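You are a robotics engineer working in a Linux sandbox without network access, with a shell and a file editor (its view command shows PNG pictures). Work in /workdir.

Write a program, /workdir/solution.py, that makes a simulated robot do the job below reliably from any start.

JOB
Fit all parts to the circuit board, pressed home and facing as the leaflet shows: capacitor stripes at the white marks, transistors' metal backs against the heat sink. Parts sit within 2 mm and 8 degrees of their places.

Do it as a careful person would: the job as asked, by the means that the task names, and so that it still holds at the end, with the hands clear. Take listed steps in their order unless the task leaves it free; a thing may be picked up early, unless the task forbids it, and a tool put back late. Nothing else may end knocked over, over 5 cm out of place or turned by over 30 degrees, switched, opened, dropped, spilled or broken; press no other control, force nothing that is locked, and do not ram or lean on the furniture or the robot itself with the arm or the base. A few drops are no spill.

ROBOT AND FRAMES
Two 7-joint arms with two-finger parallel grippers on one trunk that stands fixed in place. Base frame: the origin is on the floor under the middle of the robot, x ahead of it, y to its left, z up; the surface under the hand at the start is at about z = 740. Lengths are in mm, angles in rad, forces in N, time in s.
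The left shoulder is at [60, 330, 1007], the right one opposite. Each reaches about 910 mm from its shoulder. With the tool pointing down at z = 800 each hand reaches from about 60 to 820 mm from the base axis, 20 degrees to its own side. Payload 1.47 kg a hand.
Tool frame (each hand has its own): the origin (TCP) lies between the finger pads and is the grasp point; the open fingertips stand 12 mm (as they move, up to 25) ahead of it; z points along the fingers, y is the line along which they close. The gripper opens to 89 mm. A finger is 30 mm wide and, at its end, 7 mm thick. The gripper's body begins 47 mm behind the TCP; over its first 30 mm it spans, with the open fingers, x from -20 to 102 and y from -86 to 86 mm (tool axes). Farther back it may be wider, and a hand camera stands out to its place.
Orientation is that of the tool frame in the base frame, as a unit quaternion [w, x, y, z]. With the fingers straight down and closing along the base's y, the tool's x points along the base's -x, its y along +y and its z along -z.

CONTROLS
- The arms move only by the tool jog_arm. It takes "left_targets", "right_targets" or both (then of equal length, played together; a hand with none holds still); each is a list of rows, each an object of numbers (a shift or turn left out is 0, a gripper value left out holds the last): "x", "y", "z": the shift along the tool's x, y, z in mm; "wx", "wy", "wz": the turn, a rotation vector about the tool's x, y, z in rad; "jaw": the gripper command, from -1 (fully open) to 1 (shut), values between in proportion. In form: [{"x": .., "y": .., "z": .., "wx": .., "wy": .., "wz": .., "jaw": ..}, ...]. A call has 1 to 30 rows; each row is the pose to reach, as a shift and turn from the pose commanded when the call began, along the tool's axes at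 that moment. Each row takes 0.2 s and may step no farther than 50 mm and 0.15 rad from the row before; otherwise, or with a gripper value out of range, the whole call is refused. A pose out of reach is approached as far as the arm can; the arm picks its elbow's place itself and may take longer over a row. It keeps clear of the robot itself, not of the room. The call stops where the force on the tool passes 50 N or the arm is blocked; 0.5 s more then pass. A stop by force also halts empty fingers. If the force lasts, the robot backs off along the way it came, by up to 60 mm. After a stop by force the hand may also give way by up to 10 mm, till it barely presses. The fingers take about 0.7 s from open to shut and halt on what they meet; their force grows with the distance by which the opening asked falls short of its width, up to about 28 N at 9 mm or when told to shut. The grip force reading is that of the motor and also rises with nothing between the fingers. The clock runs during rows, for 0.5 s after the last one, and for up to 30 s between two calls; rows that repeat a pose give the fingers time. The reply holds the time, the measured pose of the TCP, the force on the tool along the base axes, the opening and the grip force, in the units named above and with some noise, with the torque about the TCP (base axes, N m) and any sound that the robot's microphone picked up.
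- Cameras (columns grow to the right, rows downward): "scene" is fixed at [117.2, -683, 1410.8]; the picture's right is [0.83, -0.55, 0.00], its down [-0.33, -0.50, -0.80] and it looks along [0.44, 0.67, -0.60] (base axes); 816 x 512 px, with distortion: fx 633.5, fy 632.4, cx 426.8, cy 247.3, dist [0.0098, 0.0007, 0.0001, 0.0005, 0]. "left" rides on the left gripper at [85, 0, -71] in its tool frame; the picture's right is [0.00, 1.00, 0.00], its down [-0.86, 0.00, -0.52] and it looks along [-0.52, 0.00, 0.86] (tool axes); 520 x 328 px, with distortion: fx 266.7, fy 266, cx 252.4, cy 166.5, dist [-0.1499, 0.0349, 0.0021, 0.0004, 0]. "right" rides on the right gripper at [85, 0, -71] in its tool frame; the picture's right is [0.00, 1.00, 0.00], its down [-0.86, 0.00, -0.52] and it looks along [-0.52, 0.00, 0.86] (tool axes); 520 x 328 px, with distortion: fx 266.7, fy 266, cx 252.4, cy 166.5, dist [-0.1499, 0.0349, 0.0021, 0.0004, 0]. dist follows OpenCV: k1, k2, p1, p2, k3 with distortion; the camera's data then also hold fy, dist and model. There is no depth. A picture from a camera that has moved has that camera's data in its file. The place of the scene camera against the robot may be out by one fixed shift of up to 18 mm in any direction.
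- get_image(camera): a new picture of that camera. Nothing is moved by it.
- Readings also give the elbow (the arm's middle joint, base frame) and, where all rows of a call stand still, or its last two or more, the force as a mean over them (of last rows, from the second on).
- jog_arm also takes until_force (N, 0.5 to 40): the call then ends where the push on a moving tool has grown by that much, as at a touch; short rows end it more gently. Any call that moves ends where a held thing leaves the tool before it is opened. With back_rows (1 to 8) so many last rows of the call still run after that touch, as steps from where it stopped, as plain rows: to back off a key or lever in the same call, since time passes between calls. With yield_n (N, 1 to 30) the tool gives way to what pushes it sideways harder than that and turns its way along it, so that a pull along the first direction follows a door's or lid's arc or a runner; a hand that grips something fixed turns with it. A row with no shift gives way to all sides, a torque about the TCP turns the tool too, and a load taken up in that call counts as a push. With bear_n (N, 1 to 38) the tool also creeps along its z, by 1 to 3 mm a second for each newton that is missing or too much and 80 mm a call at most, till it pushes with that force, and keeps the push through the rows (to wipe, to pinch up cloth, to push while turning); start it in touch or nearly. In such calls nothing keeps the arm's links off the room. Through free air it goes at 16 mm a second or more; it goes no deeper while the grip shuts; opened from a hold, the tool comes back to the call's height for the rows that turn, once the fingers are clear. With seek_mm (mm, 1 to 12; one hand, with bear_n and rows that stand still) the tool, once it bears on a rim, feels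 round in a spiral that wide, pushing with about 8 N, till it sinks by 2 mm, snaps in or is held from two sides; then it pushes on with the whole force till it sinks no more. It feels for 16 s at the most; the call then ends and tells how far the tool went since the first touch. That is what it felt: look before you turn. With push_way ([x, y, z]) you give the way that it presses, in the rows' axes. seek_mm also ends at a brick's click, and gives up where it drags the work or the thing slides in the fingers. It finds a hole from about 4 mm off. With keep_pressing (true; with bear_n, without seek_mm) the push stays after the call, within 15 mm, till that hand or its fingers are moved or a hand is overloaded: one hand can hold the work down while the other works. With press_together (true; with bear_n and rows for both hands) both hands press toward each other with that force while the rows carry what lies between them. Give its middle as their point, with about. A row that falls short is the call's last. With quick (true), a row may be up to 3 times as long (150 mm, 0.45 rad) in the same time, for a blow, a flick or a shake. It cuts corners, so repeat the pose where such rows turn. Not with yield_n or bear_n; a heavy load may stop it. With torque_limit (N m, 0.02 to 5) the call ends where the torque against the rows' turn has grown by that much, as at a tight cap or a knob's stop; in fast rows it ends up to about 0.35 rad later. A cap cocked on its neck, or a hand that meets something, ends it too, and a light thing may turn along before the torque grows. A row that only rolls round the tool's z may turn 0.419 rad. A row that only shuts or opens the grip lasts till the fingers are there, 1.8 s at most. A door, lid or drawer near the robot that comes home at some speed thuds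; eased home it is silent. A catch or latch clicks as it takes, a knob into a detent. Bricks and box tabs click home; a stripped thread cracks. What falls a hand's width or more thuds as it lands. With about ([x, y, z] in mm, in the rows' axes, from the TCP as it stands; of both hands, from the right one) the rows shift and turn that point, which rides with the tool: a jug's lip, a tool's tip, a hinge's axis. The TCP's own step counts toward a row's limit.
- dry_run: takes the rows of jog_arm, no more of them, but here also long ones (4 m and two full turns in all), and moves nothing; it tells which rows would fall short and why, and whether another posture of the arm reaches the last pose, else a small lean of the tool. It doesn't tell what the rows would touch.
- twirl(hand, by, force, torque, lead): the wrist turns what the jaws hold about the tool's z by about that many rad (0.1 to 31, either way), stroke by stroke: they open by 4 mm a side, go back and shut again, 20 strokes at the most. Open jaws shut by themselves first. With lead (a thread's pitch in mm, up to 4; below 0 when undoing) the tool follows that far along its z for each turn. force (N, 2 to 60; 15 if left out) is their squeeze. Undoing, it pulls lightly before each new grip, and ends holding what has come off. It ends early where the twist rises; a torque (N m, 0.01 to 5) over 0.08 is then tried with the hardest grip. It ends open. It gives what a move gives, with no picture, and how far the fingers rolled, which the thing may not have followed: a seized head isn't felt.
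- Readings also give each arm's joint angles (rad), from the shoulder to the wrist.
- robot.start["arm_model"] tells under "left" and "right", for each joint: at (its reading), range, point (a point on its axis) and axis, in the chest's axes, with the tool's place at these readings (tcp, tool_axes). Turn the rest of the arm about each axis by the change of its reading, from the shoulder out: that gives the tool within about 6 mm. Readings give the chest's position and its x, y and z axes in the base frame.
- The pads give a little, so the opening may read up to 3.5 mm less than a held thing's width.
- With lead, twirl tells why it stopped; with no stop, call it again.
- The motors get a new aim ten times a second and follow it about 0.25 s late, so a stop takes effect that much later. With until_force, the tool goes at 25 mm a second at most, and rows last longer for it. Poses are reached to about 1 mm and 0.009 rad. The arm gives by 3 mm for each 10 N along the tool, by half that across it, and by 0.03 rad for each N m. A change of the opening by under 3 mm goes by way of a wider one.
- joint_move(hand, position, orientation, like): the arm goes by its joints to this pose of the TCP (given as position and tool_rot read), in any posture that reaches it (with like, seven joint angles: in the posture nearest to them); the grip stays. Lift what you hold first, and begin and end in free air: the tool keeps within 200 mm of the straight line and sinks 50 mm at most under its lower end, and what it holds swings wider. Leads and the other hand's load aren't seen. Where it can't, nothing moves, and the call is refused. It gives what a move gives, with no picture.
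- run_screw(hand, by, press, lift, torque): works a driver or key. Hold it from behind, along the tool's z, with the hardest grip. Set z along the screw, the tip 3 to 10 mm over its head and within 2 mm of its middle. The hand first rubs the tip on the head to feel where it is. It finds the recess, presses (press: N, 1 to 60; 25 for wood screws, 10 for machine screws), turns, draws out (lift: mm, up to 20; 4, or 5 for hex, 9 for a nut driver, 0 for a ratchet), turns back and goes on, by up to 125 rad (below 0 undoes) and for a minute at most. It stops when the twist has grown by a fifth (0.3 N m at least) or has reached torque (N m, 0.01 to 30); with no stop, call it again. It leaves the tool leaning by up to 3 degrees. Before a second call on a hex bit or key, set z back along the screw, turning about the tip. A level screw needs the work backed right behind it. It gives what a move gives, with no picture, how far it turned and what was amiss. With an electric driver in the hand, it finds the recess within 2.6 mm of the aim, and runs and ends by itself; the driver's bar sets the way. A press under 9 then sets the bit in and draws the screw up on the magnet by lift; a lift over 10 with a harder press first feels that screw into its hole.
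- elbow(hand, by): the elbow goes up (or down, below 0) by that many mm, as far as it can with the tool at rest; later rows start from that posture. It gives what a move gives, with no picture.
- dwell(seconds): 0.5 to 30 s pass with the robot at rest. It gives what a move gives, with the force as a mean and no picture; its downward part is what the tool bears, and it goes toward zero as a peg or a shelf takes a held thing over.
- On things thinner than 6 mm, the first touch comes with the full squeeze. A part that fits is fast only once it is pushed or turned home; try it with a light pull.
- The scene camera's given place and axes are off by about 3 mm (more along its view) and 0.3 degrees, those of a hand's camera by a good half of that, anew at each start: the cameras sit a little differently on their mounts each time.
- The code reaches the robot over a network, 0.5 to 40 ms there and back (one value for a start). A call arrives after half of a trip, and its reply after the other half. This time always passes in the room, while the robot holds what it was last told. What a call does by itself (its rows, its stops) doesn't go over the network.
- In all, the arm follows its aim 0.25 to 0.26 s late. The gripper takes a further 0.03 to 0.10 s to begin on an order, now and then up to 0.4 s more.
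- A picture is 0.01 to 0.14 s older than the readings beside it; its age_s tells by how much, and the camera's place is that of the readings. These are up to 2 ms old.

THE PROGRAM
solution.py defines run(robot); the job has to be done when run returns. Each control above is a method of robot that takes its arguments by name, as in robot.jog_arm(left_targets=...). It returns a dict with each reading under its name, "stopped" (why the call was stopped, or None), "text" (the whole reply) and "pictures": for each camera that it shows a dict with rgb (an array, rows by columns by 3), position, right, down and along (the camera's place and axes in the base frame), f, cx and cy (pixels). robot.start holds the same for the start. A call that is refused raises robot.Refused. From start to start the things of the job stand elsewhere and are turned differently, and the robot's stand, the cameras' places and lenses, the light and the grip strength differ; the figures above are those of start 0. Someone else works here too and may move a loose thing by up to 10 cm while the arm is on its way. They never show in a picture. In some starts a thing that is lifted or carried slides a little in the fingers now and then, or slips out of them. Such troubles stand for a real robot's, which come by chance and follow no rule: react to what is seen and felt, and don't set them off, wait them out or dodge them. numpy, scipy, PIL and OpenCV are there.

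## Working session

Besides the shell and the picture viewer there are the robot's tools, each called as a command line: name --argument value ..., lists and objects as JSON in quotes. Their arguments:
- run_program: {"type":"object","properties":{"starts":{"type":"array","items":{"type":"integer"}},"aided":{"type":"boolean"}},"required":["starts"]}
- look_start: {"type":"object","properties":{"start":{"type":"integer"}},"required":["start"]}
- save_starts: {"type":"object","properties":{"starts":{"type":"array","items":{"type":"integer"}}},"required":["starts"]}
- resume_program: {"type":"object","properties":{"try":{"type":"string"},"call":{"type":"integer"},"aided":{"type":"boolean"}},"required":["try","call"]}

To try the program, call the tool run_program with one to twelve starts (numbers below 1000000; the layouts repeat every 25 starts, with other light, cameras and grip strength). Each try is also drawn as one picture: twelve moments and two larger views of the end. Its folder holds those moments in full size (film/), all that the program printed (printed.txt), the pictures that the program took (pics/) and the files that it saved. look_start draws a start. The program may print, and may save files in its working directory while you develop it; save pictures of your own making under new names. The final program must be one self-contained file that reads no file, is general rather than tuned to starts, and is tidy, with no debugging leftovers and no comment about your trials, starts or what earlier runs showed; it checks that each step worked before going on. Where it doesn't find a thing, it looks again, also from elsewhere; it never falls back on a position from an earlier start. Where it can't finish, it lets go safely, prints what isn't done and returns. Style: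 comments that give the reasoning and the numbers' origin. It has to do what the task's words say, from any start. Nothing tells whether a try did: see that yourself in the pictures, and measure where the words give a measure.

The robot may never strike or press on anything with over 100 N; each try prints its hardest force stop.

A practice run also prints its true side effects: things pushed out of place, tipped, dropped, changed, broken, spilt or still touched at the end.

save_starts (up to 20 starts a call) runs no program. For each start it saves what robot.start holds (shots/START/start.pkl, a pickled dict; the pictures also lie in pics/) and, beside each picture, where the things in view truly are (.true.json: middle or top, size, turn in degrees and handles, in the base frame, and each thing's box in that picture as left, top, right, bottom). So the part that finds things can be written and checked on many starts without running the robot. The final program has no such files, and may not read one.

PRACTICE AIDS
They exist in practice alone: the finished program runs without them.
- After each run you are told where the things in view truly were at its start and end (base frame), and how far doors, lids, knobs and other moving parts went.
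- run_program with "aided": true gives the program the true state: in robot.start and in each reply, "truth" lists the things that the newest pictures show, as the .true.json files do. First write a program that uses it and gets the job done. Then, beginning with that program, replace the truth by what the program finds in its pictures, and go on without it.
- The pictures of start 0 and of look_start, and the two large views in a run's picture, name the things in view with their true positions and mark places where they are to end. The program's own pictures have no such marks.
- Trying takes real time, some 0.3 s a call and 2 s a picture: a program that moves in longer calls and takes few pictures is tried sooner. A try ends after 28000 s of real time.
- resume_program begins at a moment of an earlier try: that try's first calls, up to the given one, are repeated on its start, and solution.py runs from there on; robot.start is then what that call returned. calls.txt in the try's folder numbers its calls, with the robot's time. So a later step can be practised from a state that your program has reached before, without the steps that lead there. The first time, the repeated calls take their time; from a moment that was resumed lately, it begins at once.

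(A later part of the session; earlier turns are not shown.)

```bash
cd /workdir; cat src/m8*.py
```

```text
# ---------------------------------------------------------------- handling a part

TOUCH = 8.0  # N: a move that should meet nothing ends at this push
PUSHES = (11, 18, 25, 32)  # N: parts snap home at 10 to 25; a push that starts far from its force overshoots


def widest_spare(T, width, boxes, choices):
    """The widest of these openings (a side) that leaves the hand at T a gap of 1 mm; else the last."""
    room = [gaps(hands(T[None], np.array([width]), spare), boxes, 1)[0] for spare in choices]
    return next((spare for spare, gap in zip(choices, room) if gap >= 1), choices[-1])


def still_there(arm, part, boxes):
    """Whether the hand that is about to take a part sees it where it was; someone may have moved it."""
    view = View(arm.photograph(), part.middle, part.kind.radius + 10, boxes)
    fit = Fit(part.kind, part.pose, [view])
    return fit.colour > -0.8 or fit.outline > 0.35


def close_on(arm, T, width):
    """Takes the open fingers along their length to T and shuts them on something so wide."""
    opened = arm.width
    try:
        for goal, step in ((T @ shift(-22 * Z), 12), (T, 5)):
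            if arm.slide(goal, step, until_force=TOUCH) and norm((arm.tool - T)[:3, 3]) > 2.5:
                raise Setback("the fingers met something on their way")
        arm.set_width(0)
        if not max(0.6, width - 7) < arm.width < width + 4:
            raise Setback("the fingers did not close on it as they should")
    except Setback:
        let_go(arm, (opened - arm.width) / 2)
        raise


def let_go(arm, spare):
    """Opens the fingers by spare a side and draws them back along their length."""
    arm.set_width(arm.width + GIVE + 2 * spare)
    if arm.held:
        arm.held.pose, arm.held = arm.tool @ arm.grip, None
    arm.slide(arm.tool @ shift(-60 * Z), 12, until_force=2 * TOUCH)


def pull_free(arm):
    """Lifts the part just taken straight up. The pull is light, as the fixture weighs only about 11 N.

    Pins may jam in the foam. Rocking the part over its rim by some 25 degrees levers them out.
    """
    T, P = arm.tool, arm.tool @ arm.grip
    if not arm.nudge(30 * Z, step=5, until_force=TOUCH):
        return
    if P[2, 2] > 0.9 and support(P[:3, 3]) == FOAM_TOP:
        sides = unit(T[:3, 1] * (1, 1, 0)) * [[1], [-1]]
        rims = shift(P[:3, 3] + arm.width / 2 * sides)
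        rocked = rims @ pose(turn(0.45 * np.cross(Z, sides))) @ inv(rims) @ T
        room = gaps(placed(rocked, arm.load()[:-len(arm.held.kind.boxes)]), arm.cell.things()[len(BENCH):])
        for k in np.argsort(-room):
            if room[k] > -4 and np.isfinite(arm.solve(rocked[k:k + 1])[1][0]):
                arm.slide(rocked[k], 1.5)
                if not arm.nudge(30 * Z, step=5, until_force=TOUCH):
                    return
                arm.slide(T, 1.5)
    let_go(arm, PICK_SPARE)
    raise Setback("it could not be lifted")


def pick_up(arm, part, grasp):
    cell, others = arm.cell, arm.cell.things(but=part)
    arm.other.park()
    T = part.pose @ grasp.pose
    arm.set_width(grasp.width + 2 * widest_spare(T, grasp.width, others, (7, 5, 3.5, PICK_SPARE)))
    arm.travel(hovering(arm, T))
    if not still_there(arm, part, others):
        raise Setback("it was moved")
    part.failed_grasps.append(grasp.pose)  # this matters only if it has to be picked up again
    close_on(arm, T, grasp.width)
    arm.held, arm.grip, arm.held_width = part, inv(arm.tool) @ part.pose, arm.width
    pull_free(arm)
    if arm.slide(shift(25 * Z) @ hovering(arm, T), 20):
        raise Setback("it could not be lifted")


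def showing_poses(holder):
    """How to show the held part to the other hand's camera: a tool pose, two further rolls, that hand's pose.

    The fingers point down and toward the camera, which looks a little into their tips, with the bench behind.
    """
    viewer, cell, kind = holder.other, holder.cell, holder.held.kind
    middle, obstacles = apply(holder.grip, kind.middle), cell.obstacles()
    places, place_costs = stations(holder, 120)
    axes = compass(rad(RANDOM.uniform(-40, 40, 120) - 90 * holder.sign), -rad(RANDOM.uniform(25, 55, 120)))
    T = pose(facing(axes, Z), places - axes * middle[2])
    q, cost = holder.solve(T)
    # All that the hand and its load sweep as the wrist rolls.
    swept = placed(pose(turn(rad(np.arange(0, 360, 30))[:, None] * Z)), holder.load()).reshape(-1, 4, 4)
    cost += place_costs + np.where(gaps(holder.body(q, T, swept), obstacles) > 22, 0, np.inf)
    R = downward_turns((20, 35, 50, 65), 30)
    views = R @ CAMERA_VIEW
    for i in np.argsort(cost)[:min(30, np.isfinite(cost).sum())]:
        slant = np.arccos(views @ axes[i])
        j = np.flatnonzero(abs(slant - rad(105)) < rad(20))
        V = pose(R[j], places[i] - (135 + kind.radius + norm(middle[:2])) * views[j] - R[j] @ CAMERA)
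        p, more = viewer.solve(V)
        room = gaps(viewer.body(p, V, hand_boxes(OPEN)), np.concatenate([obstacles, holder.body(q[i:i + 1], T[i:i + 1], swept)[0]]))
        plain = np.isin(cast(places[i], views[j], cell.things())[1], (FOAM, MAT))  # thin pins need a plain background
        more += 3 * abs(slant[j] - rad(105)) + 3 * views[j, 2] - plain + np.where(room > 18, 0, np.inf)
        if np.isfinite(more).any():
            V = V[more.argmin()]
            # The fingers hide the tool's y sides; its own camera sees the x side.
            toward = pose(facing(axes[i], apply(V, CAMERA) - places[i]), T[i, :3, 3])
            rolls = np.array([(20, 140, 215), (35, 155, 230)]) + 55 * (kind.radius > 50)  # the heat sink: broadside
            for poses in toward @ pose(turn(rad(np.r_[rolls, -rolls])[..., None] * Z)):
                joints, awkward = holder.solve(poses)
                if np.isfinite(awkward).all():
                    order = np.argsort(joints[:, 6] * (1 if holder.joints[6] < 0 else -1))
                    return poses[order[0]], joints[order[1:], 6], V
    raise NoWay("there is no room to look at it in the fingers")


def fit_in_hand(kind, grip, lead, width, views):
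    """Fits a part that is between the pads, at about grip, when they are so far apart.

    lead tells how sure the look on the bench was of the way it faces.
    """
    outer = kind.points[kind.few]

    def doubt(G):
        # Some of it is between the pads, and touches both.
        x, y, z = np.moveaxis(apply(G, outer), -1, 0)
        between = (abs(x) < PAD_HALF) & (z < tip(width))
        miss = sum(abs(np.where(between, s * y, -15).max(1) - width / 2) for s in (1, -1))
        turned = np.minimum(1, angle(inv(grip) @ G) / 2) ** 2
        # It can't have turned over between them. Here it is half hidden, and metal mirrors the dark hand.
        flipped = G[:, 1, :3] @ grip[1, :3] < -0.3
        return 0.03 * np.maximum(miss - 3, 0) + (np.clip(lead, 5, SURE) * turned + 3 * lead * flipped) / kind.areas.sum()

    def prior(G):
        # Pads that are on flat faces hold them square and in the middle.
        axis, size, bulk, _ = max(kind.holds, key=lambda h: abs(G[1, :3] @ h[0]))
        skew = cross(axis, G[1, :3])
        if norm(skew) > 0.25 or abs(size - width) > 3:
            return np.zeros(4)
        return np.r_[150 * skew * (1, 1, not kind.round), 4 * apply(G, bulk[:3, 3])[1]]

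    # It may have swung round the closing axis, or been mistaken for one of its lookalikes.
    starts = np.repeat(np.r_[[grip] * len(kind.lookalikes), grip @ kind.lookalikes], 200 // len(kind.lookalikes), 0)
    swings = pose(turn(RANDOM.normal(0, 0.35, (len(starts), 1)) * Y))
    pads = shift((tip(width) - 6) * Z)
    starts = np.r_[jiggle(kind, starts, 2, 0.08), jiggle(kind, pads @ swings @ inv(pads) @ starts, 3, 0.2)]
    return best_fit(kind, starts, views, [grip], doubt, prior)


def align(pictures, tools, width, load):
    """Corrects the place that the other hand's pictures were taken from, by the holder's dark fingers in them.

    Away from the board the two arms' readings disagree by up to 4 mm, more than a pin is thick.
    """
    match, reach = 0, 10
    for picture, T in zip(pictures, tools):
        middle = apply(T, (tip(width) - 15) * Z)
        view = View(picture, middle, 50, [])
        axes, eye = view.camera[:3, :3], view.camera[:3, 3]
        fingers, part = (cast(eye, view.rays().reshape(-1, 3) @ axes.T, placed(T, boxes))[0].reshape(view.depth.shape)
                         for boxes in (hand_boxes(width)[:4], load))
        mask = np.float32(fingers < 1e3)
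        outline = cv2.GaussianBlur(mask, (0, 0), 3) - cv2.GaussianBlur(mask, (0, 0), 1)
        outline *= 1 - cv2.dilate(mask * (part < fingers), np.ones((13, 13), np.uint8))
        match += cv2.matchTemplate(np.minimum(view.rgb.max(2), 160), outline[reach:-reach, reach:-reach], cv2.TM_CCOEFF)
    match *= np.exp(-((np.indices(match.shape) / reach - 1) ** 2).sum(0) / 2)  # small errors are likelier
    offset = axes[:, :2] @ (reach - np.array(cv2.minMaxLoc(match)[3])) * norm(middle - eye) / view.focal
    for picture in pictures:
        picture.reported = shift(picture.arm.base[:3, :3] @ offset) @ picture.reported


def show(holder):
    """Views of the held part: one from the holder's own camera, and three from the other hand's."""
    viewer, kind, things = holder.other, holder.held.kind, holder.cell.things()
    viewer.park()
    T, rolls, V = showing_poses(holder)
    holder.travel(T)
    shots = [(holder.photograph(), holder.tool)]
    viewer.set_width(OPEN)
    viewer.travel(V)
    shots.append((viewer.photograph(), holder.tool))
    for roll in rolls:
        holder.roll_to(roll)
        shots.append((viewer.photograph(), holder.tool))
    viewer.park()
    if kind.radius < 50:  # the heat sink hides too much of the fingers, and is large enough to do without
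        align(*zip(*shots[1:]), holder.width, placed(holder.grip, kind.boxes))
    return [View(picture, apply(T @ holder.grip, kind.middle), 1.3 * kind.radius + 18, things, T,
                 other_arm=picture.arm is viewer) for picture, T in shots]


def insist(action, *arguments):
    """Tries a move that picks its poses at random, till it finds a way."""
    for _ in range(3):
        with contextlib.suppress(NoWay):
            return action(*arguments)
    return action(*arguments)


def inspect(holder):
    """Measures how the part sits in the fingers."""
    views = insist(show, holder)
    part = holder.held
    fit = fit_in_hand(part.kind, holder.grip, part.lead, holder.width + GIVE, views)
    # A pose that is all but hidden has little against it, but no score. A poor likeness will do if two looks agree.
    if fit.quality > 0.5 and fit.score > 0:
        expected, holder.grip = holder.grip, fit.pose
        if fit.quality > 0.75 or difference(part.kind, fit.pose, expected) < 2.5:
            return
    raise Setback("it can't be made out in the fingers")


def hand_over(giver, grasp, P):
    """Passes the part to the other hand, which takes it by grasp while it is at P."""
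    taker, part = giver.other, giver.held
    giver.travel(P @ inv(giver.grip))
    spare = widest_spare(grasp.pose, grasp.width, placed(inv(giver.grip), hand_boxes(giver.width)), (7, 5, 4))
    taker.set_width(grasp.width + 2 * spare)
    taker.travel(P @ grasp.pose @ shift(-60 * Z))
    P = giver.tool @ giver.grip
    close_on(taker, P @ grasp.pose, grasp.width)
    giver.held, taker.held, taker.grip, taker.held_width = None, part, inv(taker.tool) @ P, taker.width
    let_go(giver, 4)
    giver.park()


def bear_down(arm, force, rows=2, **options):
    """Pushes straight down with so many N; returns what ended the push, or ""."""
    return arm.jog([{}] * rows, bear_n=force, push_way=(-arm.tool[2, :3]).tolist(), **options)["stopped"] or ""


def press_home(arm, goal):
    """Sets the pins over their holes and presses. True if the part is then fast; else it is lifted again."""
    T, kind, cell = goal @ inv(arm.grip), arm.held.kind, arm.cell

    def height():
        return (arm.tool @ arm.grip)[2, 3] - goal[2, 3]

    # The heat sink's place is only 1.4 mm behind the transistors, which may lean: it passes their tops farther back.
    aside = 3 * X * (kind.radius > 50)
    arm.travel(shift(ABOVE * Z + aside) @ T)
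    cell.snapped = False
    # Long moves end up to 1 mm off, so a short one follows.
    for above, step in (((kind.pin_length + 5) * Z + aside, 12), ((kind.pin_length + 2.5) * Z, 4)):
        arm.slide(shift(above) @ T, step, until_force=TOUCH)
    if height() < kind.pin_length + 4:
        # A light touch first: a hard push on pins that miss their holes would lever the part round in the fingers.
        arm.slide(shift(-3 * Z) @ T, 1.5, until_force=3)
        rim = min(height(), kind.pin_length)
        entered = cell.snapped or rim < kind.pin_length - 4
        if not entered:  # pins that merely catch on the board's face also sink, by about 1 mm
            felt = "it sank" in bear_down(arm, 12, seek_mm=4)
            entered = rim - height() > (1.7 if felt else 3)
        for force in PUSHES:
            if entered and not cell.snapped:
                bear_down(arm, force, 8, yield_n=1.5)  # giving way sideways, it neither jams nor drags the fixture
    # A light pull, twice: the first stop may be no more than the push letting up.
    if cell.snapped or all(arm.nudge(8 * Z, step=1.2, until_force=4) for _ in range(2)):
        return True
    arm.nudge((ABOVE - height()) * Z, step=5, until_force=TOUCH)
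    cell.follow_board([arm.photograph()])
    return False


def press_on(cell, part):
    """Presses with shut fingertips on top of a part that stands in its holes: that levels it and sends it home."""
    top, others = apply(part.pose, part.kind.height * Z), cell.things(but=part)
    # One fingertip, 7 mm thick, goes over the part's middle, so that a thin card doesn't meet the seam.
    T = (pose(downward_turns((0,), 90), top)[:, None] @ shift(np.array([3 * Y, -3 * Y]) - tip(0) * Z)).reshape(-1, 4, 4)
    low = shift(-3 * Z) @ T
    cost = abs(T[:, 0, 0]) + np.where(gaps(placed(low, hand_boxes(0)), others, 2) > 1, 0, np.inf)
    costs = np.array([cost + arm.solve(T)[1] + arm.solve(shift(ABOVE * Z) @ T)[1] + arm.parked for arm in cell.arms])
    if np.isinf(costs.min()):
        return
    i, k = np.unravel_index(costs.argmin(), costs.shape)
    arm = cell.arms[i]
    arm.other.park()
    arm.travel(shift(ABOVE * Z) @ T[k])
    arm.set_width(0)
    if not arm.slide(shift(6 * Z) @ T[k], 12, until_force=TOUCH) and arm.slide(shift(-6 * Z) @ T[k], 1.5, until_force=3):
        for force in PUSHES:
            if force < 20 or not cell.snapped:
                bear_down(arm, force, 6, yield_n=1.5)
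    arm.nudge(ABOVE * Z)


def lay_down(arm):
    """Lays the held part down at a free place within easy reach, the hand as upright as its faces allow."""
    cell, kind = arm.cell, arm.held.kind
    up = CUBE_TURNS[(CUBE_TURNS @ inv(arm.grip)[:3, 2])[:, 2].argmin()]
    R = turn(RANDOM.uniform(0, 2 * np.pi, (400, 1)) * Z) @ up
    places = RANDOM.uniform((-100, -320, 0), (70, 320, 0), (400, 3))
    P = pose(R, places - R @ kind.middle)
    corners = apply(P, kind.corners)
    floor = support(corners, RIMS).max(1)
    P[:, 2, 3] += floor - corners[..., 2].min(1)
    T = P @ inv(arm.grip)
    T[:, 2, 3] += np.maximum(0, 2 - gaps(placed(T, hand_boxes(arm.width + 12)), BENCH))
    others = np.concatenate([cell.things(but=arm.held)[len(BENCH):], BENCH[5:]])
    cost = (np.maximum(arm.solve(T)[1], arm.solve(hovering(arm, T))[1]) + (floor - support(corners).min(1)) / 2
            - gaps(placed(T, arm.load()), others, 45) / 8 + (floor != FOAM_TOP))
    T = T[cost.argmin()]
    arm.other.park()
    arm.travel(shift(ABOVE * Z) @ T)
    arm.slide(shift(-3 * Z) @ T, 8, until_force=3)
    let_go(arm, 5)


def fit_part(plan, part):
    """Brings one part home, by as many handovers as it takes."""
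    arm, grasp = plan.best_pick(part)
    pick_up(arm, part, grasp)
    misses = 0  # with each press that fails, another grasp becomes more worth a handover
    for _ in range(8):
        arm = plan.cell.holder()
        try:
            inspect(arm)
            held = grasp_list([(inv(arm.grip), arm.width + GIVE, 1.5 * misses)])
            costs = plan.fitting_costs(arm, held, least=0)[:, 0]
            passing = plan.handover(arm, held) if costs.min() > 3 else None
            if passing and passing[0].cost < costs.min():
                hand_over(arm, *passing)
                misses = 0
            elif np.isinf(costs.min()) or misses == 4:
                break
            elif press_home(arm, plan.home @ part.kind.ways[costs.argmin()]):
                let_go(arm, widest_spare(arm.tool, arm.width + GIVE, plan.hard, (4, 2.5, RELEASE_SPARE)))
                return
            else:
                misses += 1
        except Setback:
            if not plan.cell.holder():
                raise
    raise Setback("it can't be brought home as it is held")


def check_fitted(cell, part, home):
    """Looks whether the part stands at its home, facing the right way. Only two looks that both deny it count."""
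    kind, middle, others = part.kind, apply(home, part.kind.middle), cell.things(but=part)
    for _ in range(2):
        part.pose = home
        pictures = cell.close_pictures(middle, kind.radius)
        cell.follow_board(pictures)
        best = locate(kind, middle, pictures, others, seeds=[home])
        if best:
            there = Fit(kind, *refine(kind, home, best.views, (3, 2, 2)))
            elsewhere = difference(kind, best.pose, home) > 6 or norm(apply(best.pose, kind.middle) - middle) > 3
            beaten = elsewhere and best.quality > 1 and best.score > there.score + SURE / 2
            if there.quality > 0.6 and abs(apply(there.pose, kind.middle) - middle).max() < 2.5 and not beaten:
                return
            part.pose = best.pose
    raise Setback("it does not sit in its place as it should")


def recover(cell):
    """After a setback nothing stays in the fingers."""
    arm = cell.holder()
    with contextlib.suppress(Setback):
        if arm:
            insist(lay_down, arm)
    with contextlib.suppress(Setback):
        if cell.holder():  # straight down, then
            arm.nudge(-300 * Z, until_force=3)
            let_go(arm, 5)


def fill(cell, kind, home):
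    """Fits a part of this kind to its home; returns why it couldn't be done, or None."""
    plan, reason, cell.snapped = Plan(cell, kind, home), None, False
    for _ in range(12):
        part = None
        try:
            part = cell.next_part(kind)
            if not part:
                return "it was not found"
            # It may have left the fingers with its pins in the holes, and need no more than a push.
            in_holes = difference(kind, shift(np.clip(home[2, 3] - part.pose[2, 3], -kind.pin_length + 2, 0) * Z) @ part.pose, home) < 5
            if in_holes:
                press_on(cell, part)
            if not (in_holes and cell.snapped):
                fit_part(plan, part)
                if home[2, 3] > 0 or not cell.snapped:  # the sockets have play enough for a part to snap in askew
                    press_on(cell, part)
            if not cell.snapped:
                raise Setback("it did not snap home")
            check_fitted(cell, part, home)
            part.pose = part.home = home
            return None
        except Setback as setback:
            reason = str(setback)
        recover(cell)
        if part in cell.parts:
            part.setbacks += 1
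            if part.setbacks == 4:  # it may be no such part at all
                cell.give_up(part)
    return reason


def run(robot):
    cell = Cell(robot)
    try:
        cell.survey()
    except Setback as setback:
        print(f"Nothing was fitted: {setback}.")
        return
    todo = [(kind, home, None) for kind in cell.kinds for home in kind.homes]
    for _ in range(2):  # what could not be done in its turn gets another at the end
        todo = [(kind, home, reason) for kind, home, _ in todo if (reason := fill(cell, kind, home))]
    for arm in cell.arms:
        with contextlib.suppress(Setback):
            arm.park()
    for kind, home, reason in todo:
        print(f"Not fitted: the {kind.name} at {home[:2, 3]} mm from the board's middle; {reason}.")
```

```bash
cd /workdir; cat src/m5*.py src/m6*.py
```

```text
# ---------------------------------------------------------------- hands and arms

OPEN = 89.0  # the widest opening, from the task
CAMERA = np.array([85.0, 0, -71])  # its place and view in the tool frame, from the task
CAMERA_VIEW = unit([-0.5165, 0, 0.8563])
PAD_HALF = 15.5  # half a finger's width
GIVE = 0.3  # by so much the opening reads less than what is held
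FINGER_BOXES = 8  # so many of the hand's boxes are fingers and their links


def tip(width):
    """How far the fingertips stand ahead of the TCP: they swing on links 55 mm long."""
    return np.sqrt(55.0 ** 2 - (35.5 - (OPEN - np.minimum(width, OPEN)) / 2) ** 2) - 30


def hand_boxes(width, opened=None):
    """The hand in its tool frame; with opened, all that the fingers sweep between the two."""
    inner, outer, end = width / 2, (opened or width) / 2, tip(width)
    back = tip(opened or width) - 41
    fingers = [box((-x, x), (s * a, s * b), z, FINGER) for x, a, b, z in (
        (PAD_HALF, inner, outer + 6.5, (back, end)),  # pad
        (8.5, inner + 6.5, outer + 14, (back, end - 8)),  # rib
        (14, inner, outer + 32, (back - 13, end - 41)),  # knuckle
        (14, 0, max(57, outer + 45), (-70, back - 13))) for s in (1, -1)]
    return np.array(fingers + [
        box((-26, 34), (-54, 54), (-80, -42)), box((-38, 40), (-54, 54), (-155, -70)),  # body
        box((-58, -30), (-25, 25), (-122, -80)),  # plug
        box((72, 113), (-16, 16), (-100, -62), FINGER), box((30, 95), (-8, 8), (-145, -88), FINGER),  # camera
        box((-46, 46), (-46, 46), (-300, -150))])  # wrist


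def downward_turns(leans, step):
    """Tool rotations that lean from straight down by these degrees to eight sides, each rolled all round."""
    tilts = [rad(a) * compass(t) for a in leans for t in (rad(np.arange(0, 360, 45)) if a else [0])]
    return (turn(tilts)[:, None] @ turn(rad(np.arange(0, 360, step))[:, None] * Z) @ DOWN).reshape(-1, 3, 3)


def limb(a, b, radius):
    """Boxes round the stretches from a to b."""
    T = pose(facing(b - a, Z + 0.01 * X), (a + b) / 2)
    T[:, 3, :2], T[:, 3, 2], T[:, 3, 3] = radius, norm(b - a, axis=1) / 2 + 0.7 * radius, UNKNOWN
    return T


class Arm:
    """One arm: its kinematics, what it holds and its ways of moving."""

    def __init__(self, cell, side):
        self.cell, self.side = cell, side
        self.sign = 1 if side == "left" else -1
        self.other = None
        self.held = None  # the part in the fingers
        self.grip = None  # its pose in the tool frame
        self.held_width = 0.0  # the opening read when it was taken
        self.parked = False
        self.balance = np.zeros(3)  # its camera's colour cast
        self.model = cell.robot.start["arm_model"][side]
        self.zero, self.range = np.array(self.model["at"]), np.array(self.model["range"])
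        self.set_frames(shift((0, 0, TABLE_HEIGHT - TABLE)), np.eye(4))

    def set_frames(self, base, mount):
        """base: the board's pose in this arm's readings; mount: the camera's true pose against its given one."""
        self.base, self.mount = base, mount
        start, m = self.cell.robot.start, self.model
        chest = inv(base) @ pose(np.array(start["chest axes"]).T, start["chest position"])
        self.points = apply(chest, m["point"])
        self.axes = unit(np.array(m["axis"]) @ chest[:3, :3].T)
        K = np.cross(np.eye(3), self.axes[:, None])
        self.rodrigues = np.stack([np.broadcast_to(np.eye(3), K.shape), K, K @ K], 1).reshape(7, 3, 9)
        self.tool_at_zero = chest @ pose(Rotation.from_matrix(np.array(m["tool_axes"]).T).as_matrix(), m["tcp"])
        self.shoulder = self.points[1]

    def reading(self, name):
        return self.cell.readings[f"{self.side}_{name}"]

    @property
    def tool(self):
        w, *xyz = self.reading("tool_rot")
        return inv(self.base) @ pose(Rotation.from_quat([*xyz, w]).as_matrix(), self.reading("position"))

    @property
    def width(self):
        return self.reading("gripper_width")

    @property
    def joints(self):
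        return np.array(self.reading("joint angles"))

    def forward(self, q):
        """Tool poses, and the joints' points and axes, for a stack of joint angles."""
        d = (q - self.zero).T
        turns = (np.stack([np.ones_like(d), np.sin(d), 1 - np.cos(d)], -1) @ self.rodrigues).reshape(7, len(q), 3, 3)
        for j in range(1, 7):
            turns[j] = turns[j - 1] @ turns[j]
        # A joint's own turn leaves its point and its axis where they are.
        axes, links = ((turns.reshape(7, 3 * len(q), 3) @ v[..., None]).reshape(7, len(q), 3) for v in (
            self.axes, np.diff(self.points, axis=0, append=self.tool_at_zero[None, :3, 3])))
        ends = self.points[0] + np.cumsum(links, 0)
        return pose(turns[6] @ self.tool_at_zero[:3, :3], ends[6]), (ends - links).swapaxes(0, 1), axes.swapaxes(0, 1)

    def solve(self, T, rounds=22):
        """Joint angles for tool poses, elbow up, and how awkward they are (inf: out of reach).

        Damped least squares. The spare freedom keeps the arm in one upright plane, except
        where the upper arm leans back: then it leans straight back, not out toward the wall.
        """
        wrist = apply(T, (0, 0, -250)) - self.shoulder
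        q = np.tile([0, 0.2, 0, 1.3, 0, 1.0, 0], (len(T), 1))
        heading = np.arctan2(wrist[:, 1], wrist[:, 0])
        q[:, 0] = heading * self.axes[0, 2]
        cost = np.full(len(T), np.inf)
        live = np.flatnonzero(norm(wrist, axis=1) < 760)
        if not len(live):
            return q, cost
        goal, a = T[live], q[live]
        now, _, axes = self.forward(a)
        roll = now[:, :3, :3].swapaxes(1, 2) @ goal[:, :3, :3]
        a[:, 6] += (np.arctan2(roll[:, 1, 0] - roll[:, 0, 1], roll[:, 0, 0] + roll[:, 1, 1])
                    * (axes[:, 6] * now[:, :3, 2]).sum(1))
        for k in range(rounds):
            now, points, axes = self.forward(a)
            error = np.c_[(goal - now)[:, :3, 3] / 300,
                          cross(now[:, :3, :3].swapaxes(1, 2), goal[:, :3, :3].swapaxes(1, 2)).sum(1) / 2]
            Jt = np.concatenate([cross(axes, now[:, None, :3, 3] - points) / 300, axes], 2)
            J = Jt.swapaxes(1, 2)
            wish = np.zeros_like(a)
            if k < rounds - 4:
                back = np.clip((0.15 - a[:, 1]) / 0.4, 0, 1) * (heading[live] * self.sign < 0)
                wish[:, 0], wish[:, 2] = -0.6 * back * a[:, 0], -0.6 * (1 - back) * a[:, 2]
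            step = wish + (Jt @ np.linalg.solve(J @ Jt + 1e-3 * np.eye(6),
                                                error[..., None] - J @ wish[..., None]))[..., 0]
            a += step * np.minimum(1, 0.6 / (abs(step).max(1, keepdims=True) + 1e-9))
            a[:, :6] = np.clip(a[:, :6], self.range[:6, 0] + 0.1, self.range[:6, 1] - 0.1)
        a[:, 6] = (a[:, 6] + np.pi) % (2 * np.pi) - np.pi
        # The elbow is all but straight at 0.65, the wrist's axes line up at 0, the roll ends at 3.05.
        good = ((norm(error, axis=1) < 0.004) & (angle(inv(now) @ goal) < 0.1)
                & (a[:, 3] > 0.68) & (a[:, 5] > 0.15) & (abs(a[:, 6]) < 2.92))
        awkward = (3 * np.maximum(0, 0.95 - a[:, 3]) + 4 * np.maximum(0, 0.4 - a[:, 5])
                   + np.maximum(0, abs(a[:, 6]) - 2.5) + 0.5 * np.maximum(0, abs(a[:, 4]) - 1.6)
                   + 2 * np.maximum(0, a[:, 5] - 2.4) + 4 * np.maximum(0, a[:, 3] - 2.7))
        q[live], cost[live] = a, np.where(good, awkward, np.inf)
        return q, cost

    def links(self, q):
        """Boxes round the upper arm, the elbow, the forearm and the wrist's motor."""
        _, p, axes = self.forward(q)
        along = axes[:, 4] * np.sign(((p[:, 4] - p[:, 3]) * axes[:, 4]).sum(1, keepdims=True))
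        bend = p[:, 4] - 340 * along
        return np.stack([limb(p[:, 1], p[:, 2], 62), limb(bend, p[:, 4], 50),
                         limb(p[:, 3] - 85 * axes[:, 3], p[:, 3] + 85 * axes[:, 3], 50),
                         limb(p[:, 4] - 35 * axes[:, 5], p[:, 4] + 35 * axes[:, 5], 48)], 1)

    def load(self):
        """The hand and what it holds, in the tool frame."""
        boxes = hand_boxes(self.width)
        return np.concatenate([boxes, placed(self.grip, self.held.kind.boxes)]) if self.held else boxes

    def body(self, q, T=None, load=None):
        """All boxes of the arm in these postures."""
        T = self.forward(q)[0] if T is None else T
        return np.concatenate([placed(T, self.load() if load is None else load), self.links(q)], 1)

    def body_now(self):
        return self.body(self.joints[None], self.tool[None])[0]

    def resting_room(self):
        """The parked arm's boxes, grown by the 50 mm that the robot wants between its arms."""
        boxes = self.body(self.solve(self.rest_pose()[None])[0], load=hand_boxes(OPEN))[0]
        boxes[:, 3, :3] += 50
        return boxes

    def photograph(self):
        return Picture(self.cell.robot.get_image(camera=self.side)["pictures"][self.side], self)

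    def jog(self, rows, **guards):
        self.parked &= all(set(row) == {"jaw"} for row in rows)
        return self.cell.command("jog_arm", **{f"{self.side}_targets": rows}, **guards)

    def set_width(self, width):
        if width < OPEN or self.width < OPEN - 3:
            self.jog([{"jaw": float(np.clip(1 - 2 * width / OPEN, -1, 1))}])

    def slide(self, T, step=25.0, rest=1, **guards):
        """Goes straight to a pose by steps of so many mm a row; returns why it stopped early, or None."""
        D = inv(self.tool) @ T
        whole = np.r_[D[:3, 3], Rotation.from_matrix(D[:3, :3]).as_rotvec()]
        n = int(np.clip(np.ceil(max(norm(whole[:3]) / step, norm(whole[3:]) / 0.12)), 1, 30 - rest))
        rows = [dict(zip(("x", "y", "z", "wx", "wy", "wz"), map(float, whole * min(1, (k + 1) / n))))
                for k in range(n + rest)]
        return self.jog(rows, **guards)["stopped"]

    def nudge(self, by, **options):
        """Slides by a shift along the board's axes."""
        return self.slide(shift(by) @ self.tool, **options)

    def path_is_free(self, a, b, obstacles, margin):
        """Whether the joints may go evenly from a to b, also by joint_move's own limits."""
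        s = np.linspace(0, 1, 6 + int(8 * abs(a - b).max()))[:, None]
        q = a + s * (b - a)
        T = self.forward(q)[0]
        p = T[:, :3, 3]
        if norm(p - p[0] - s * (p[-1] - p[0]), axis=1).max() > 180 or p[:, 2].min() < p[[0, -1], 2].min() - 40:
            return False
        body = self.body(q, T)
        for boxes in obstacles:  # it keeps the margin, or draws away where an end of the path is nearer
            room = gaps(body, boxes)
            ends = np.where(s[:, 0] < 0.5, room[0], room[-1])
            if (room < np.minimum(margin, ends - 2 + 2 * margin * np.minimum(s, 1 - s)[:, 0])).any():
                return False
        return True

    def way_points(self, T):
        """Where the hand is, T, and poses to go by: at rest, and above, behind and all round these two."""
        ends, hubs = np.array([self.tool, T]), [self.rest_pose(), self.rest_pose(True)]
        if self.held:  # also low over the foam
            hubs += [pose(turn(np.pi * Z) @ DOWN, (-40, self.sign * 220, z)) for z in (90, 140)]
        inward = unit((self.shoulder - ends[:, :3, 3]) * (1, 1, 0))
        aside = shift(RANDOM.normal((-20, 30 * self.sign, 50), 50, (7, 1, 3))) @ ends
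        return np.concatenate([ends, hubs, shift(110 * Z + 60 * inward) @ ends, ends @ shift(-70 * Z), *aside])

    def travel(self, T, margins=(20, 20, 9)):
        """Goes to a pose through free air, by the quickest chain of way points that is clear."""
        stops, obstacles = self.way_points(T), (self.cell.things(), self.cell.unexplored, self.other.body_now())
        q, awkward = self.solve(stops)
        if np.isinf(awkward[1]):
            raise NoWay("a pose is out of reach")
        room = gaps(self.body(q, stops), np.concatenate(obstacles))
        q[0], awkward[0] = self.joints, 0
        awkward[2:][room[2:] < margins[0]] = np.inf
        if self.held:  # a part that slips from high up or near the tray's rim may end on the floor
            x, y, z = stops[:, :3, 3].T
            awkward += np.maximum(0, z - 140) / 30 + np.maximum(0, np.maximum(-100 - x, abs(y) - 280)) / 15
        # A leg takes a second, and another for each rad. Legs are checked only as they are needed.
        times = 1 + abs(q[:, None] - q).max(2) + (awkward[:, None] + awkward) / 2
        clear, at, refusals = set(), 0, 0
        while at != 1:
            onward, way = dijkstra(times, indices=1, return_predecessors=True)[1], [at]
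            while way[-1] not in (1, -9999):
                way.append(onward[way[-1]])
            if way[-1] != 1:
                if len(margins) == 1:
                    raise NoWay("no free way for the arm")
                return self.travel(T, margins[1:])
            for a, b in sorted(set(itertools.pairwise(way)) - clear, key=min):
                if not self.path_is_free(q[a], q[b], obstacles, margins[0]):
                    times[a, b] = times[b, a] = np.inf
                    break
                clear.add((a, b))
            else:
                if self.swing(stops[way[1]], q[way[1]]):
                    at = way[1]
                    continue
                times[at, way[1]] = times[way[1], at] = np.inf
                refusals += 1
                if refusals == 4:
                    raise NoWay("the robot refuses to go there")

    def swing(self, T, q):
        """Goes by the joints to a pose and posture; False if the robot refuses.

        With a load, joint_move takes no turn of much over 2.5 rad, so long ways are cut up.
        """
        way = np.linspace(self.joints, q, 13)
        poses = self.forward(way)[0]
        turning = max(angle(inv(poses[:-1]) @ poses[1:]).sum(), abs(way[-1] - way[0]).max())
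        legs = min(4, int(turning / 2.2) + 1) if self.held else 1
        poses[-1], self.parked = T, False
        for k in range(12 // legs, 13, 12 // legs):
            goal = self.base @ poses[k]
            *xyz, w = Rotation.from_matrix(goal[:3, :3]).as_quat()
            try:
                reply = self.cell.command("joint_move", hand=self.side, position=goal[:3, 3].tolist(),
                                          orientation=[float(c) for c in (w, *xyz)], like=way[k].tolist())
            except NoWay:
                return False
            if reply["stopped"]:
                raise Setback(f"the arm was stopped on its way: {reply['stopped']}")
        return True

    def roll_to(self, angle7):
        """Turns the last joint alone."""
        q = np.r_[self.joints[:6], angle7]
        now, then = self.forward(np.array([self.joints, q]))[0]
        if not self.swing(self.tool @ inv(now) @ then, q):
            raise NoWay("the wrist could not be turned")

    def rest_pose(self, ahead=False):
        """High up beside the arm's own shoulder, or ahead of it; the wrist's roll is in mid-range."""
        place = (400, self.sign * 270, 1020) if ahead else (300, self.sign * 380, 1020)
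        return inv(self.base) @ pose(turn(np.pi * Z) @ DOWN, place)

    def draw_elbow_in(self):
        """Takes the posture that solve() prefers, with the tool where it is."""
        q, cost = self.solve(self.tool[None])
        q[0, 6] = np.clip(self.joints[6] + (q[0, 6] - self.joints[6] + np.pi) % (2 * np.pi) - np.pi, -2.9, 2.9)
        T = self.forward(q)[0][0]
        if norm(T[:3, 3] - self.tool[:3, 3]) < 20:
            self.swing(T, q[0])

    def park(self):
        if not self.parked:
            self.travel(self.rest_pose())
            self.parked = True

    def viewpoints(self, target, distance, leans=(0, 20, 40)):
        """Reachable, free tool poses whose camera looks at target: poses, view directions, joints, costs."""
        R, obstacles = downward_turns(leans, 30), self.cell.obstacles()
        views = R @ CAMERA_VIEW
        T = pose(R, target - distance * views - R @ CAMERA)
        keep = (views[:, 2] < -0.6) & (gaps(placed(T, hand_boxes(OPEN)), obstacles) > 22)
        T, views = T[keep], views[keep]
        q, cost = self.solve(T)
        keep = np.isfinite(cost) & (gaps(self.links(q), obstacles) > 25)
        return T[keep], views[keep], q[keep], (cost + np.arccos(np.clip(-T[:, 2, 2], -1, 1)))[keep]

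    def photograph_from(self, poses, q):
        """Pictures from these poses, always going on to the nearest one; unreachable ones are left out."""
        todo, pictures = list(range(len(poses))), []
        if todo:
            self.other.park()
            self.set_width(OPEN)
        while todo:
            k = min(todo, key=lambda k: abs(q[k] - self.joints).max())
            todo.remove(k)
            try:
                self.travel(poses[k])
            except Setback:
                continue
            pictures.append(self.photograph())
        return pictures


# ---------------------------------------------------------------- the workplace

class Cell:
    """The robot, and all that is known about the things on the bench."""

    def __init__(self, robot):
        self.robot, self.readings = robot, robot.start
        self.left, self.right = self.arms = [Arm(self, "left"), Arm(self, "right")]
        self.left.other, self.right.other = self.right, self.left
        self.kinds, self.parts = kinds_in_order(), []
        self.gone = {}  # for a kind, where a part of it was before it fell or was moved
        self.blanks = []  # kinds and places where a part was thought to be, and wasn't
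        self.snapped = False  # whether a part was heard to snap home
        self.bare_board = None  # its print, as first seen
        self.bench = self.leaflet = np.zeros((0, 4, 4))
        # Where the hands don't go for lack of knowledge: at first, low over the bench and into its far half.
        self.unexplored = np.array([box((200, 1200), (-900, 900), (-90, 60)), box((660, 1200), (-900, 900), (0, 260))])

    def command(self, name, **arguments):
        """Moves the robot, and notices a snap or a part that has left the fingers."""
        try:
            reply = self.readings = getattr(self.robot, name)(**arguments)
        except self.robot.Refused as refusal:
            raise NoWay(f"the robot refused a move: {refusal}") from refusal
        self.snapped |= "snap" in reply["text"]
        arm = self.holder()
        if arm and arm.width < 0.5 * arm.held_width - 0.3:
            arm.held.pose = arm.tool @ arm.grip
            self.forget(arm.held)
            arm.held = None
            raise Setback("it slipped out of the fingers")
        if name == "joint_move" and "left the tool" in (reply["stopped"] or "") and not arm:
            return self.command(name, **arguments)  # late news of a slip that was noticed before
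        return reply

    def holder(self):
        return next((arm for arm in self.arms if arm.held), None)

    def forget(self, part):
        self.parts.remove(part)
        self.gone[part.kind] = np.r_[part.middle[:2], support(part.middle) + 10]

    def fixed(self):
        """The bench, the leaflet and the scene camera."""
        camera = apply(inv(self.right.base), self.robot.start["pictures"]["scene"]["position"])
        return np.concatenate([self.bench, self.leaflet, box(*(camera[:, None] + [-40, 40]))[None]])

    def things(self, but=None):
        """The boxes of all that stands on the bench."""
        held = [arm.held for arm in self.arms]
        return np.concatenate([self.fixed()] + [p.boxes() for p in self.parts if p is not but and p not in held])

    def obstacles(self):
        return np.concatenate([self.things(), self.unexplored])

    def loose(self, but):
        return np.concatenate([np.zeros((0, 4, 4))] + [p.boxes() for p in self.parts if not p.fitted and p is not but])

    def nearer_arm(self, point):
        return min(self.arms, key=lambda arm: norm(point - arm.shoulder))

    def find_board(self):
        """Looks from above till the board shows, and takes its frame for both arms."""
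        for arm in self.arms:
            arm.draw_elbow_in()
        for x, y, lean in ((420, 0, -12), (420, -150, 0), (420, 150, 0), (330, 0, -25), (520, 0, -20)):
            arm = self.left if y > 0 else self.right
            # The camera is on the robot's side of the hand, so that it looks down and ahead.
            T = pose(turn(-rad(lean) * Y) @ DOWN, (x, y, 320))
            for picture in arm.photograph_from([T], arm.solve(T[None])[0]):
                for board in rough_board_poses(picture)[:1]:
                    for a in self.arms:
                        a.set_frames(a.base @ board, a.mount)
                    self.bench = np.concatenate([BENCH, ROOM])
                    # The leaflet stands somewhere behind the tray.
                    behind = placed(shift((170, 0, TABLE)) @ pose(LEAFLET_LEAN), box((0, 200), (-630, 630), (0, 310))[None])
                    self.unexplored = np.concatenate([LOOSE_LAYER, behind])
                    return arm
        raise Setback("the circuit board was not found")

    def calibrate(self, arm):
        """Five views of the board with the wrist turned far apart fix the camera's place on the hand."""
        pictures, taken = [], []
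        for count in (5, 3, 3):
            T, views, q, cost = arm.viewpoints(np.zeros(3), 215, (0, 15, 30))
            features = np.c_[T[:, :3, 0], 1.5 * views]
            k = spread_out(features, cost - 3 * views[:, 2] ** 2, count, taken, 2.0)
            taken += list(features[k])
            pictures += arm.photograph_from(T[k], q[k])
            if calibrate(arm, pictures) >= 4:
                return pictures
        raise Setback(f"the {arm.side} camera could not be calibrated on the board")

    def overview(self, arm, scatter=0.0):
        """Pictures of the arm's half of the bench, each from another side than its neighbours."""
        poses, joints, taken = [], [], []
        for x, y in ((-130, 70), (-130, 230), (-120, 400), (20, 420), (-10, 300), (0, 170), (150, 70), (160, 230), (150, 390)):
            place = np.array([x, arm.sign * y, MAT_TOP]) + RANDOM.normal(0, scatter, 3) * (1, 1, 0)
            T, views, q, cost = arm.viewpoints(place, 250, (0, 20))
            for k in spread_out(views, cost - 3 * views[:, 2] ** 2 + RANDOM.normal(0, scatter / 60, len(T)), 1, taken[-2:], 0.6):
                poses.append(T[k])
                joints.append(q[k])
                taken.append(views[k])
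        return arm.photograph_from(poses, joints)

    def survey(self):
        """Finds the board, the leaflet and the parts."""
        first, of_board, pictures = self.find_board(), [], []
        for arm in (first, first.other):
            of_board += self.calibrate(arm)
            own = self.overview(arm)
            arm.balance = colour_balance(own)
            pictures += of_board[-5::3] + own
        self.bare_board = board_print(of_board, BENCH)
        T, sureness = find_leaflet(pictures)
        if sureness > 0.5:
            self.leaflet, self.unexplored = placed(T, LEAFLET), LOOSE_LAYER
        self.take_stock(pictures)

    def follow_board(self, pictures):
        """The fixture and its tray stand loose. If these pictures show that they were dragged, the frame goes along.

        A board that has not moved seems to have by up to 1.5 mm; pins find their holes from farther off than that.
        """
        T, likeness = board_movement(self.bare_board, board_print(pictures, self.things()))
        if likeness > 0.25 and norm(apply(T, RING_POINTS) - RING_POINTS, axis=1).max() > 2:
            self.leaflet = placed(inv(T), self.leaflet)
            for arm in self.arms:
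                arm.set_frames(arm.base @ T, arm.mount)

    def take_stock(self, pictures):
        """Finds all loose parts anew in pictures of the whole bench."""
        self.parts, self.blanks = [p for p in self.parts if p.fitted], []
        wanted = {kind: len(kind.homes) - sum(p.kind is kind for p in self.parts) for kind in self.kinds}
        self.parts += find_parts(wanted, pictures, self.things())

    def bench_pictures(self):
        return self.overview(self.left, 35) + self.overview(self.right, 35)

    def close_pictures(self, place, radius, count=3):
        """Pictures of a place from different sides, as close as the open hand can safely come."""
        arm, pictures = self.nearer_arm(place), []
        for arm, distance in itertools.product((arm, arm.other), 165 + 0.65 * radius + np.array([0, 50])):
            T, views, q, cost = arm.viewpoints(place, distance)
            others = self.things()
            others = others[norm(others[:, :3, 3] - place, axis=1) > 0.6 * radius]
            # Views that something stands in the way of cost more.
            cost += [3 * np.mean(cast(eye, unit(place + 8 * AROUND[100::20] - eye), others)[0] < distance - radius)
                     for eye in apply(T, CAMERA)]
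            k = spread_out(views, cost + RANDOM.normal(0, 0.3, len(T)), count - len(pictures))
            pictures += arm.photograph_from(T[k], q[k])
            if len(pictures) == count:
                break
        return pictures

    def look_at(self, part, least):
        """Measures a loose part and its neighbours from close by; False, and forgotten, if it isn't there."""
        pictures = []
        for _ in range(2):  # a second look where the first leaves doubt
            pictures += self.close_pictures(part.middle, part.kind.radius)
            for p in self.parts:
                if p is not part and not p.fitted and norm(p.middle - part.middle) < p.kind.radius + part.kind.radius + 30:
                    fit = locate(p.kind, p.middle, pictures, self.things(but=p), seeds=[p.pose])
                    p.pose = fit.pose if fit and fit.quality > 0.9 else p.pose
            fit = locate(part.kind, part.middle, pictures, self.things(but=part), seeds=[part.pose])
            if not fit or fit.quality < 0.5 or fit.quality > 1.1 and fit.lead > SURE / 2:
                break
        if fit and fit.quality > least:
            part.pose, part.lead = fit.pose, min(fit.lead, 5 * SURE)
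            return True
        self.give_up(part)
        return False

    def give_up(self, part):
        self.blanks.append((part.kind, part.middle))
        self.forget(part)

    def search(self, kind, pictures, least):
        """A part that these pictures hint at and a close look bears out, or None."""
        for part in find_parts({kind: 3}, pictures, self.things(), 0.6, [at for k, at in self.blanks if k is kind]):
            self.parts.append(part)
            there = self.look_at(part, least)
            self.gone.pop(kind, None)
            if there:
                return part
        return None

    def known_part(self, kind, least):
        """A loose part of this kind, of those seen so far. One that is gone can't be far, and may be in the way."""
        while True:
            if kind in self.gone:
                part = (self.search(kind, self.close_pictures(self.gone.pop(kind), 140, 4), least)
                        or self.search(kind, self.bench_pictures(), least))
                if part:
                    return part
            parts = [p for p in self.parts if p.kind is kind and not p.fitted]
            if not parts:
                return None
            # What lies on the board goes first, then what lies clear of the others.
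            part = min(parts, key=lambda p: p.setbacks - 9 * (support(p.middle) > FOAM_TOP)
                       - gaps(p.boxes()[None], self.loose(p), 15)[0] / 20)
            if self.look_at(part, least):
                return part

    def next_part(self, kind):
        """A loose part of this kind, just measured; None if none is found on the whole bench."""
        part = self.known_part(kind, 0.9)
        for least in (0.9, 0.8, 0.65):  # the later, the poorer a likeness is worth a try
            if not part:
                pictures = self.bench_pictures()
                self.take_stock(pictures)  # it may have been taken for something else
                part = self.known_part(kind, least) or self.search(kind, pictures, least)
        return part
```

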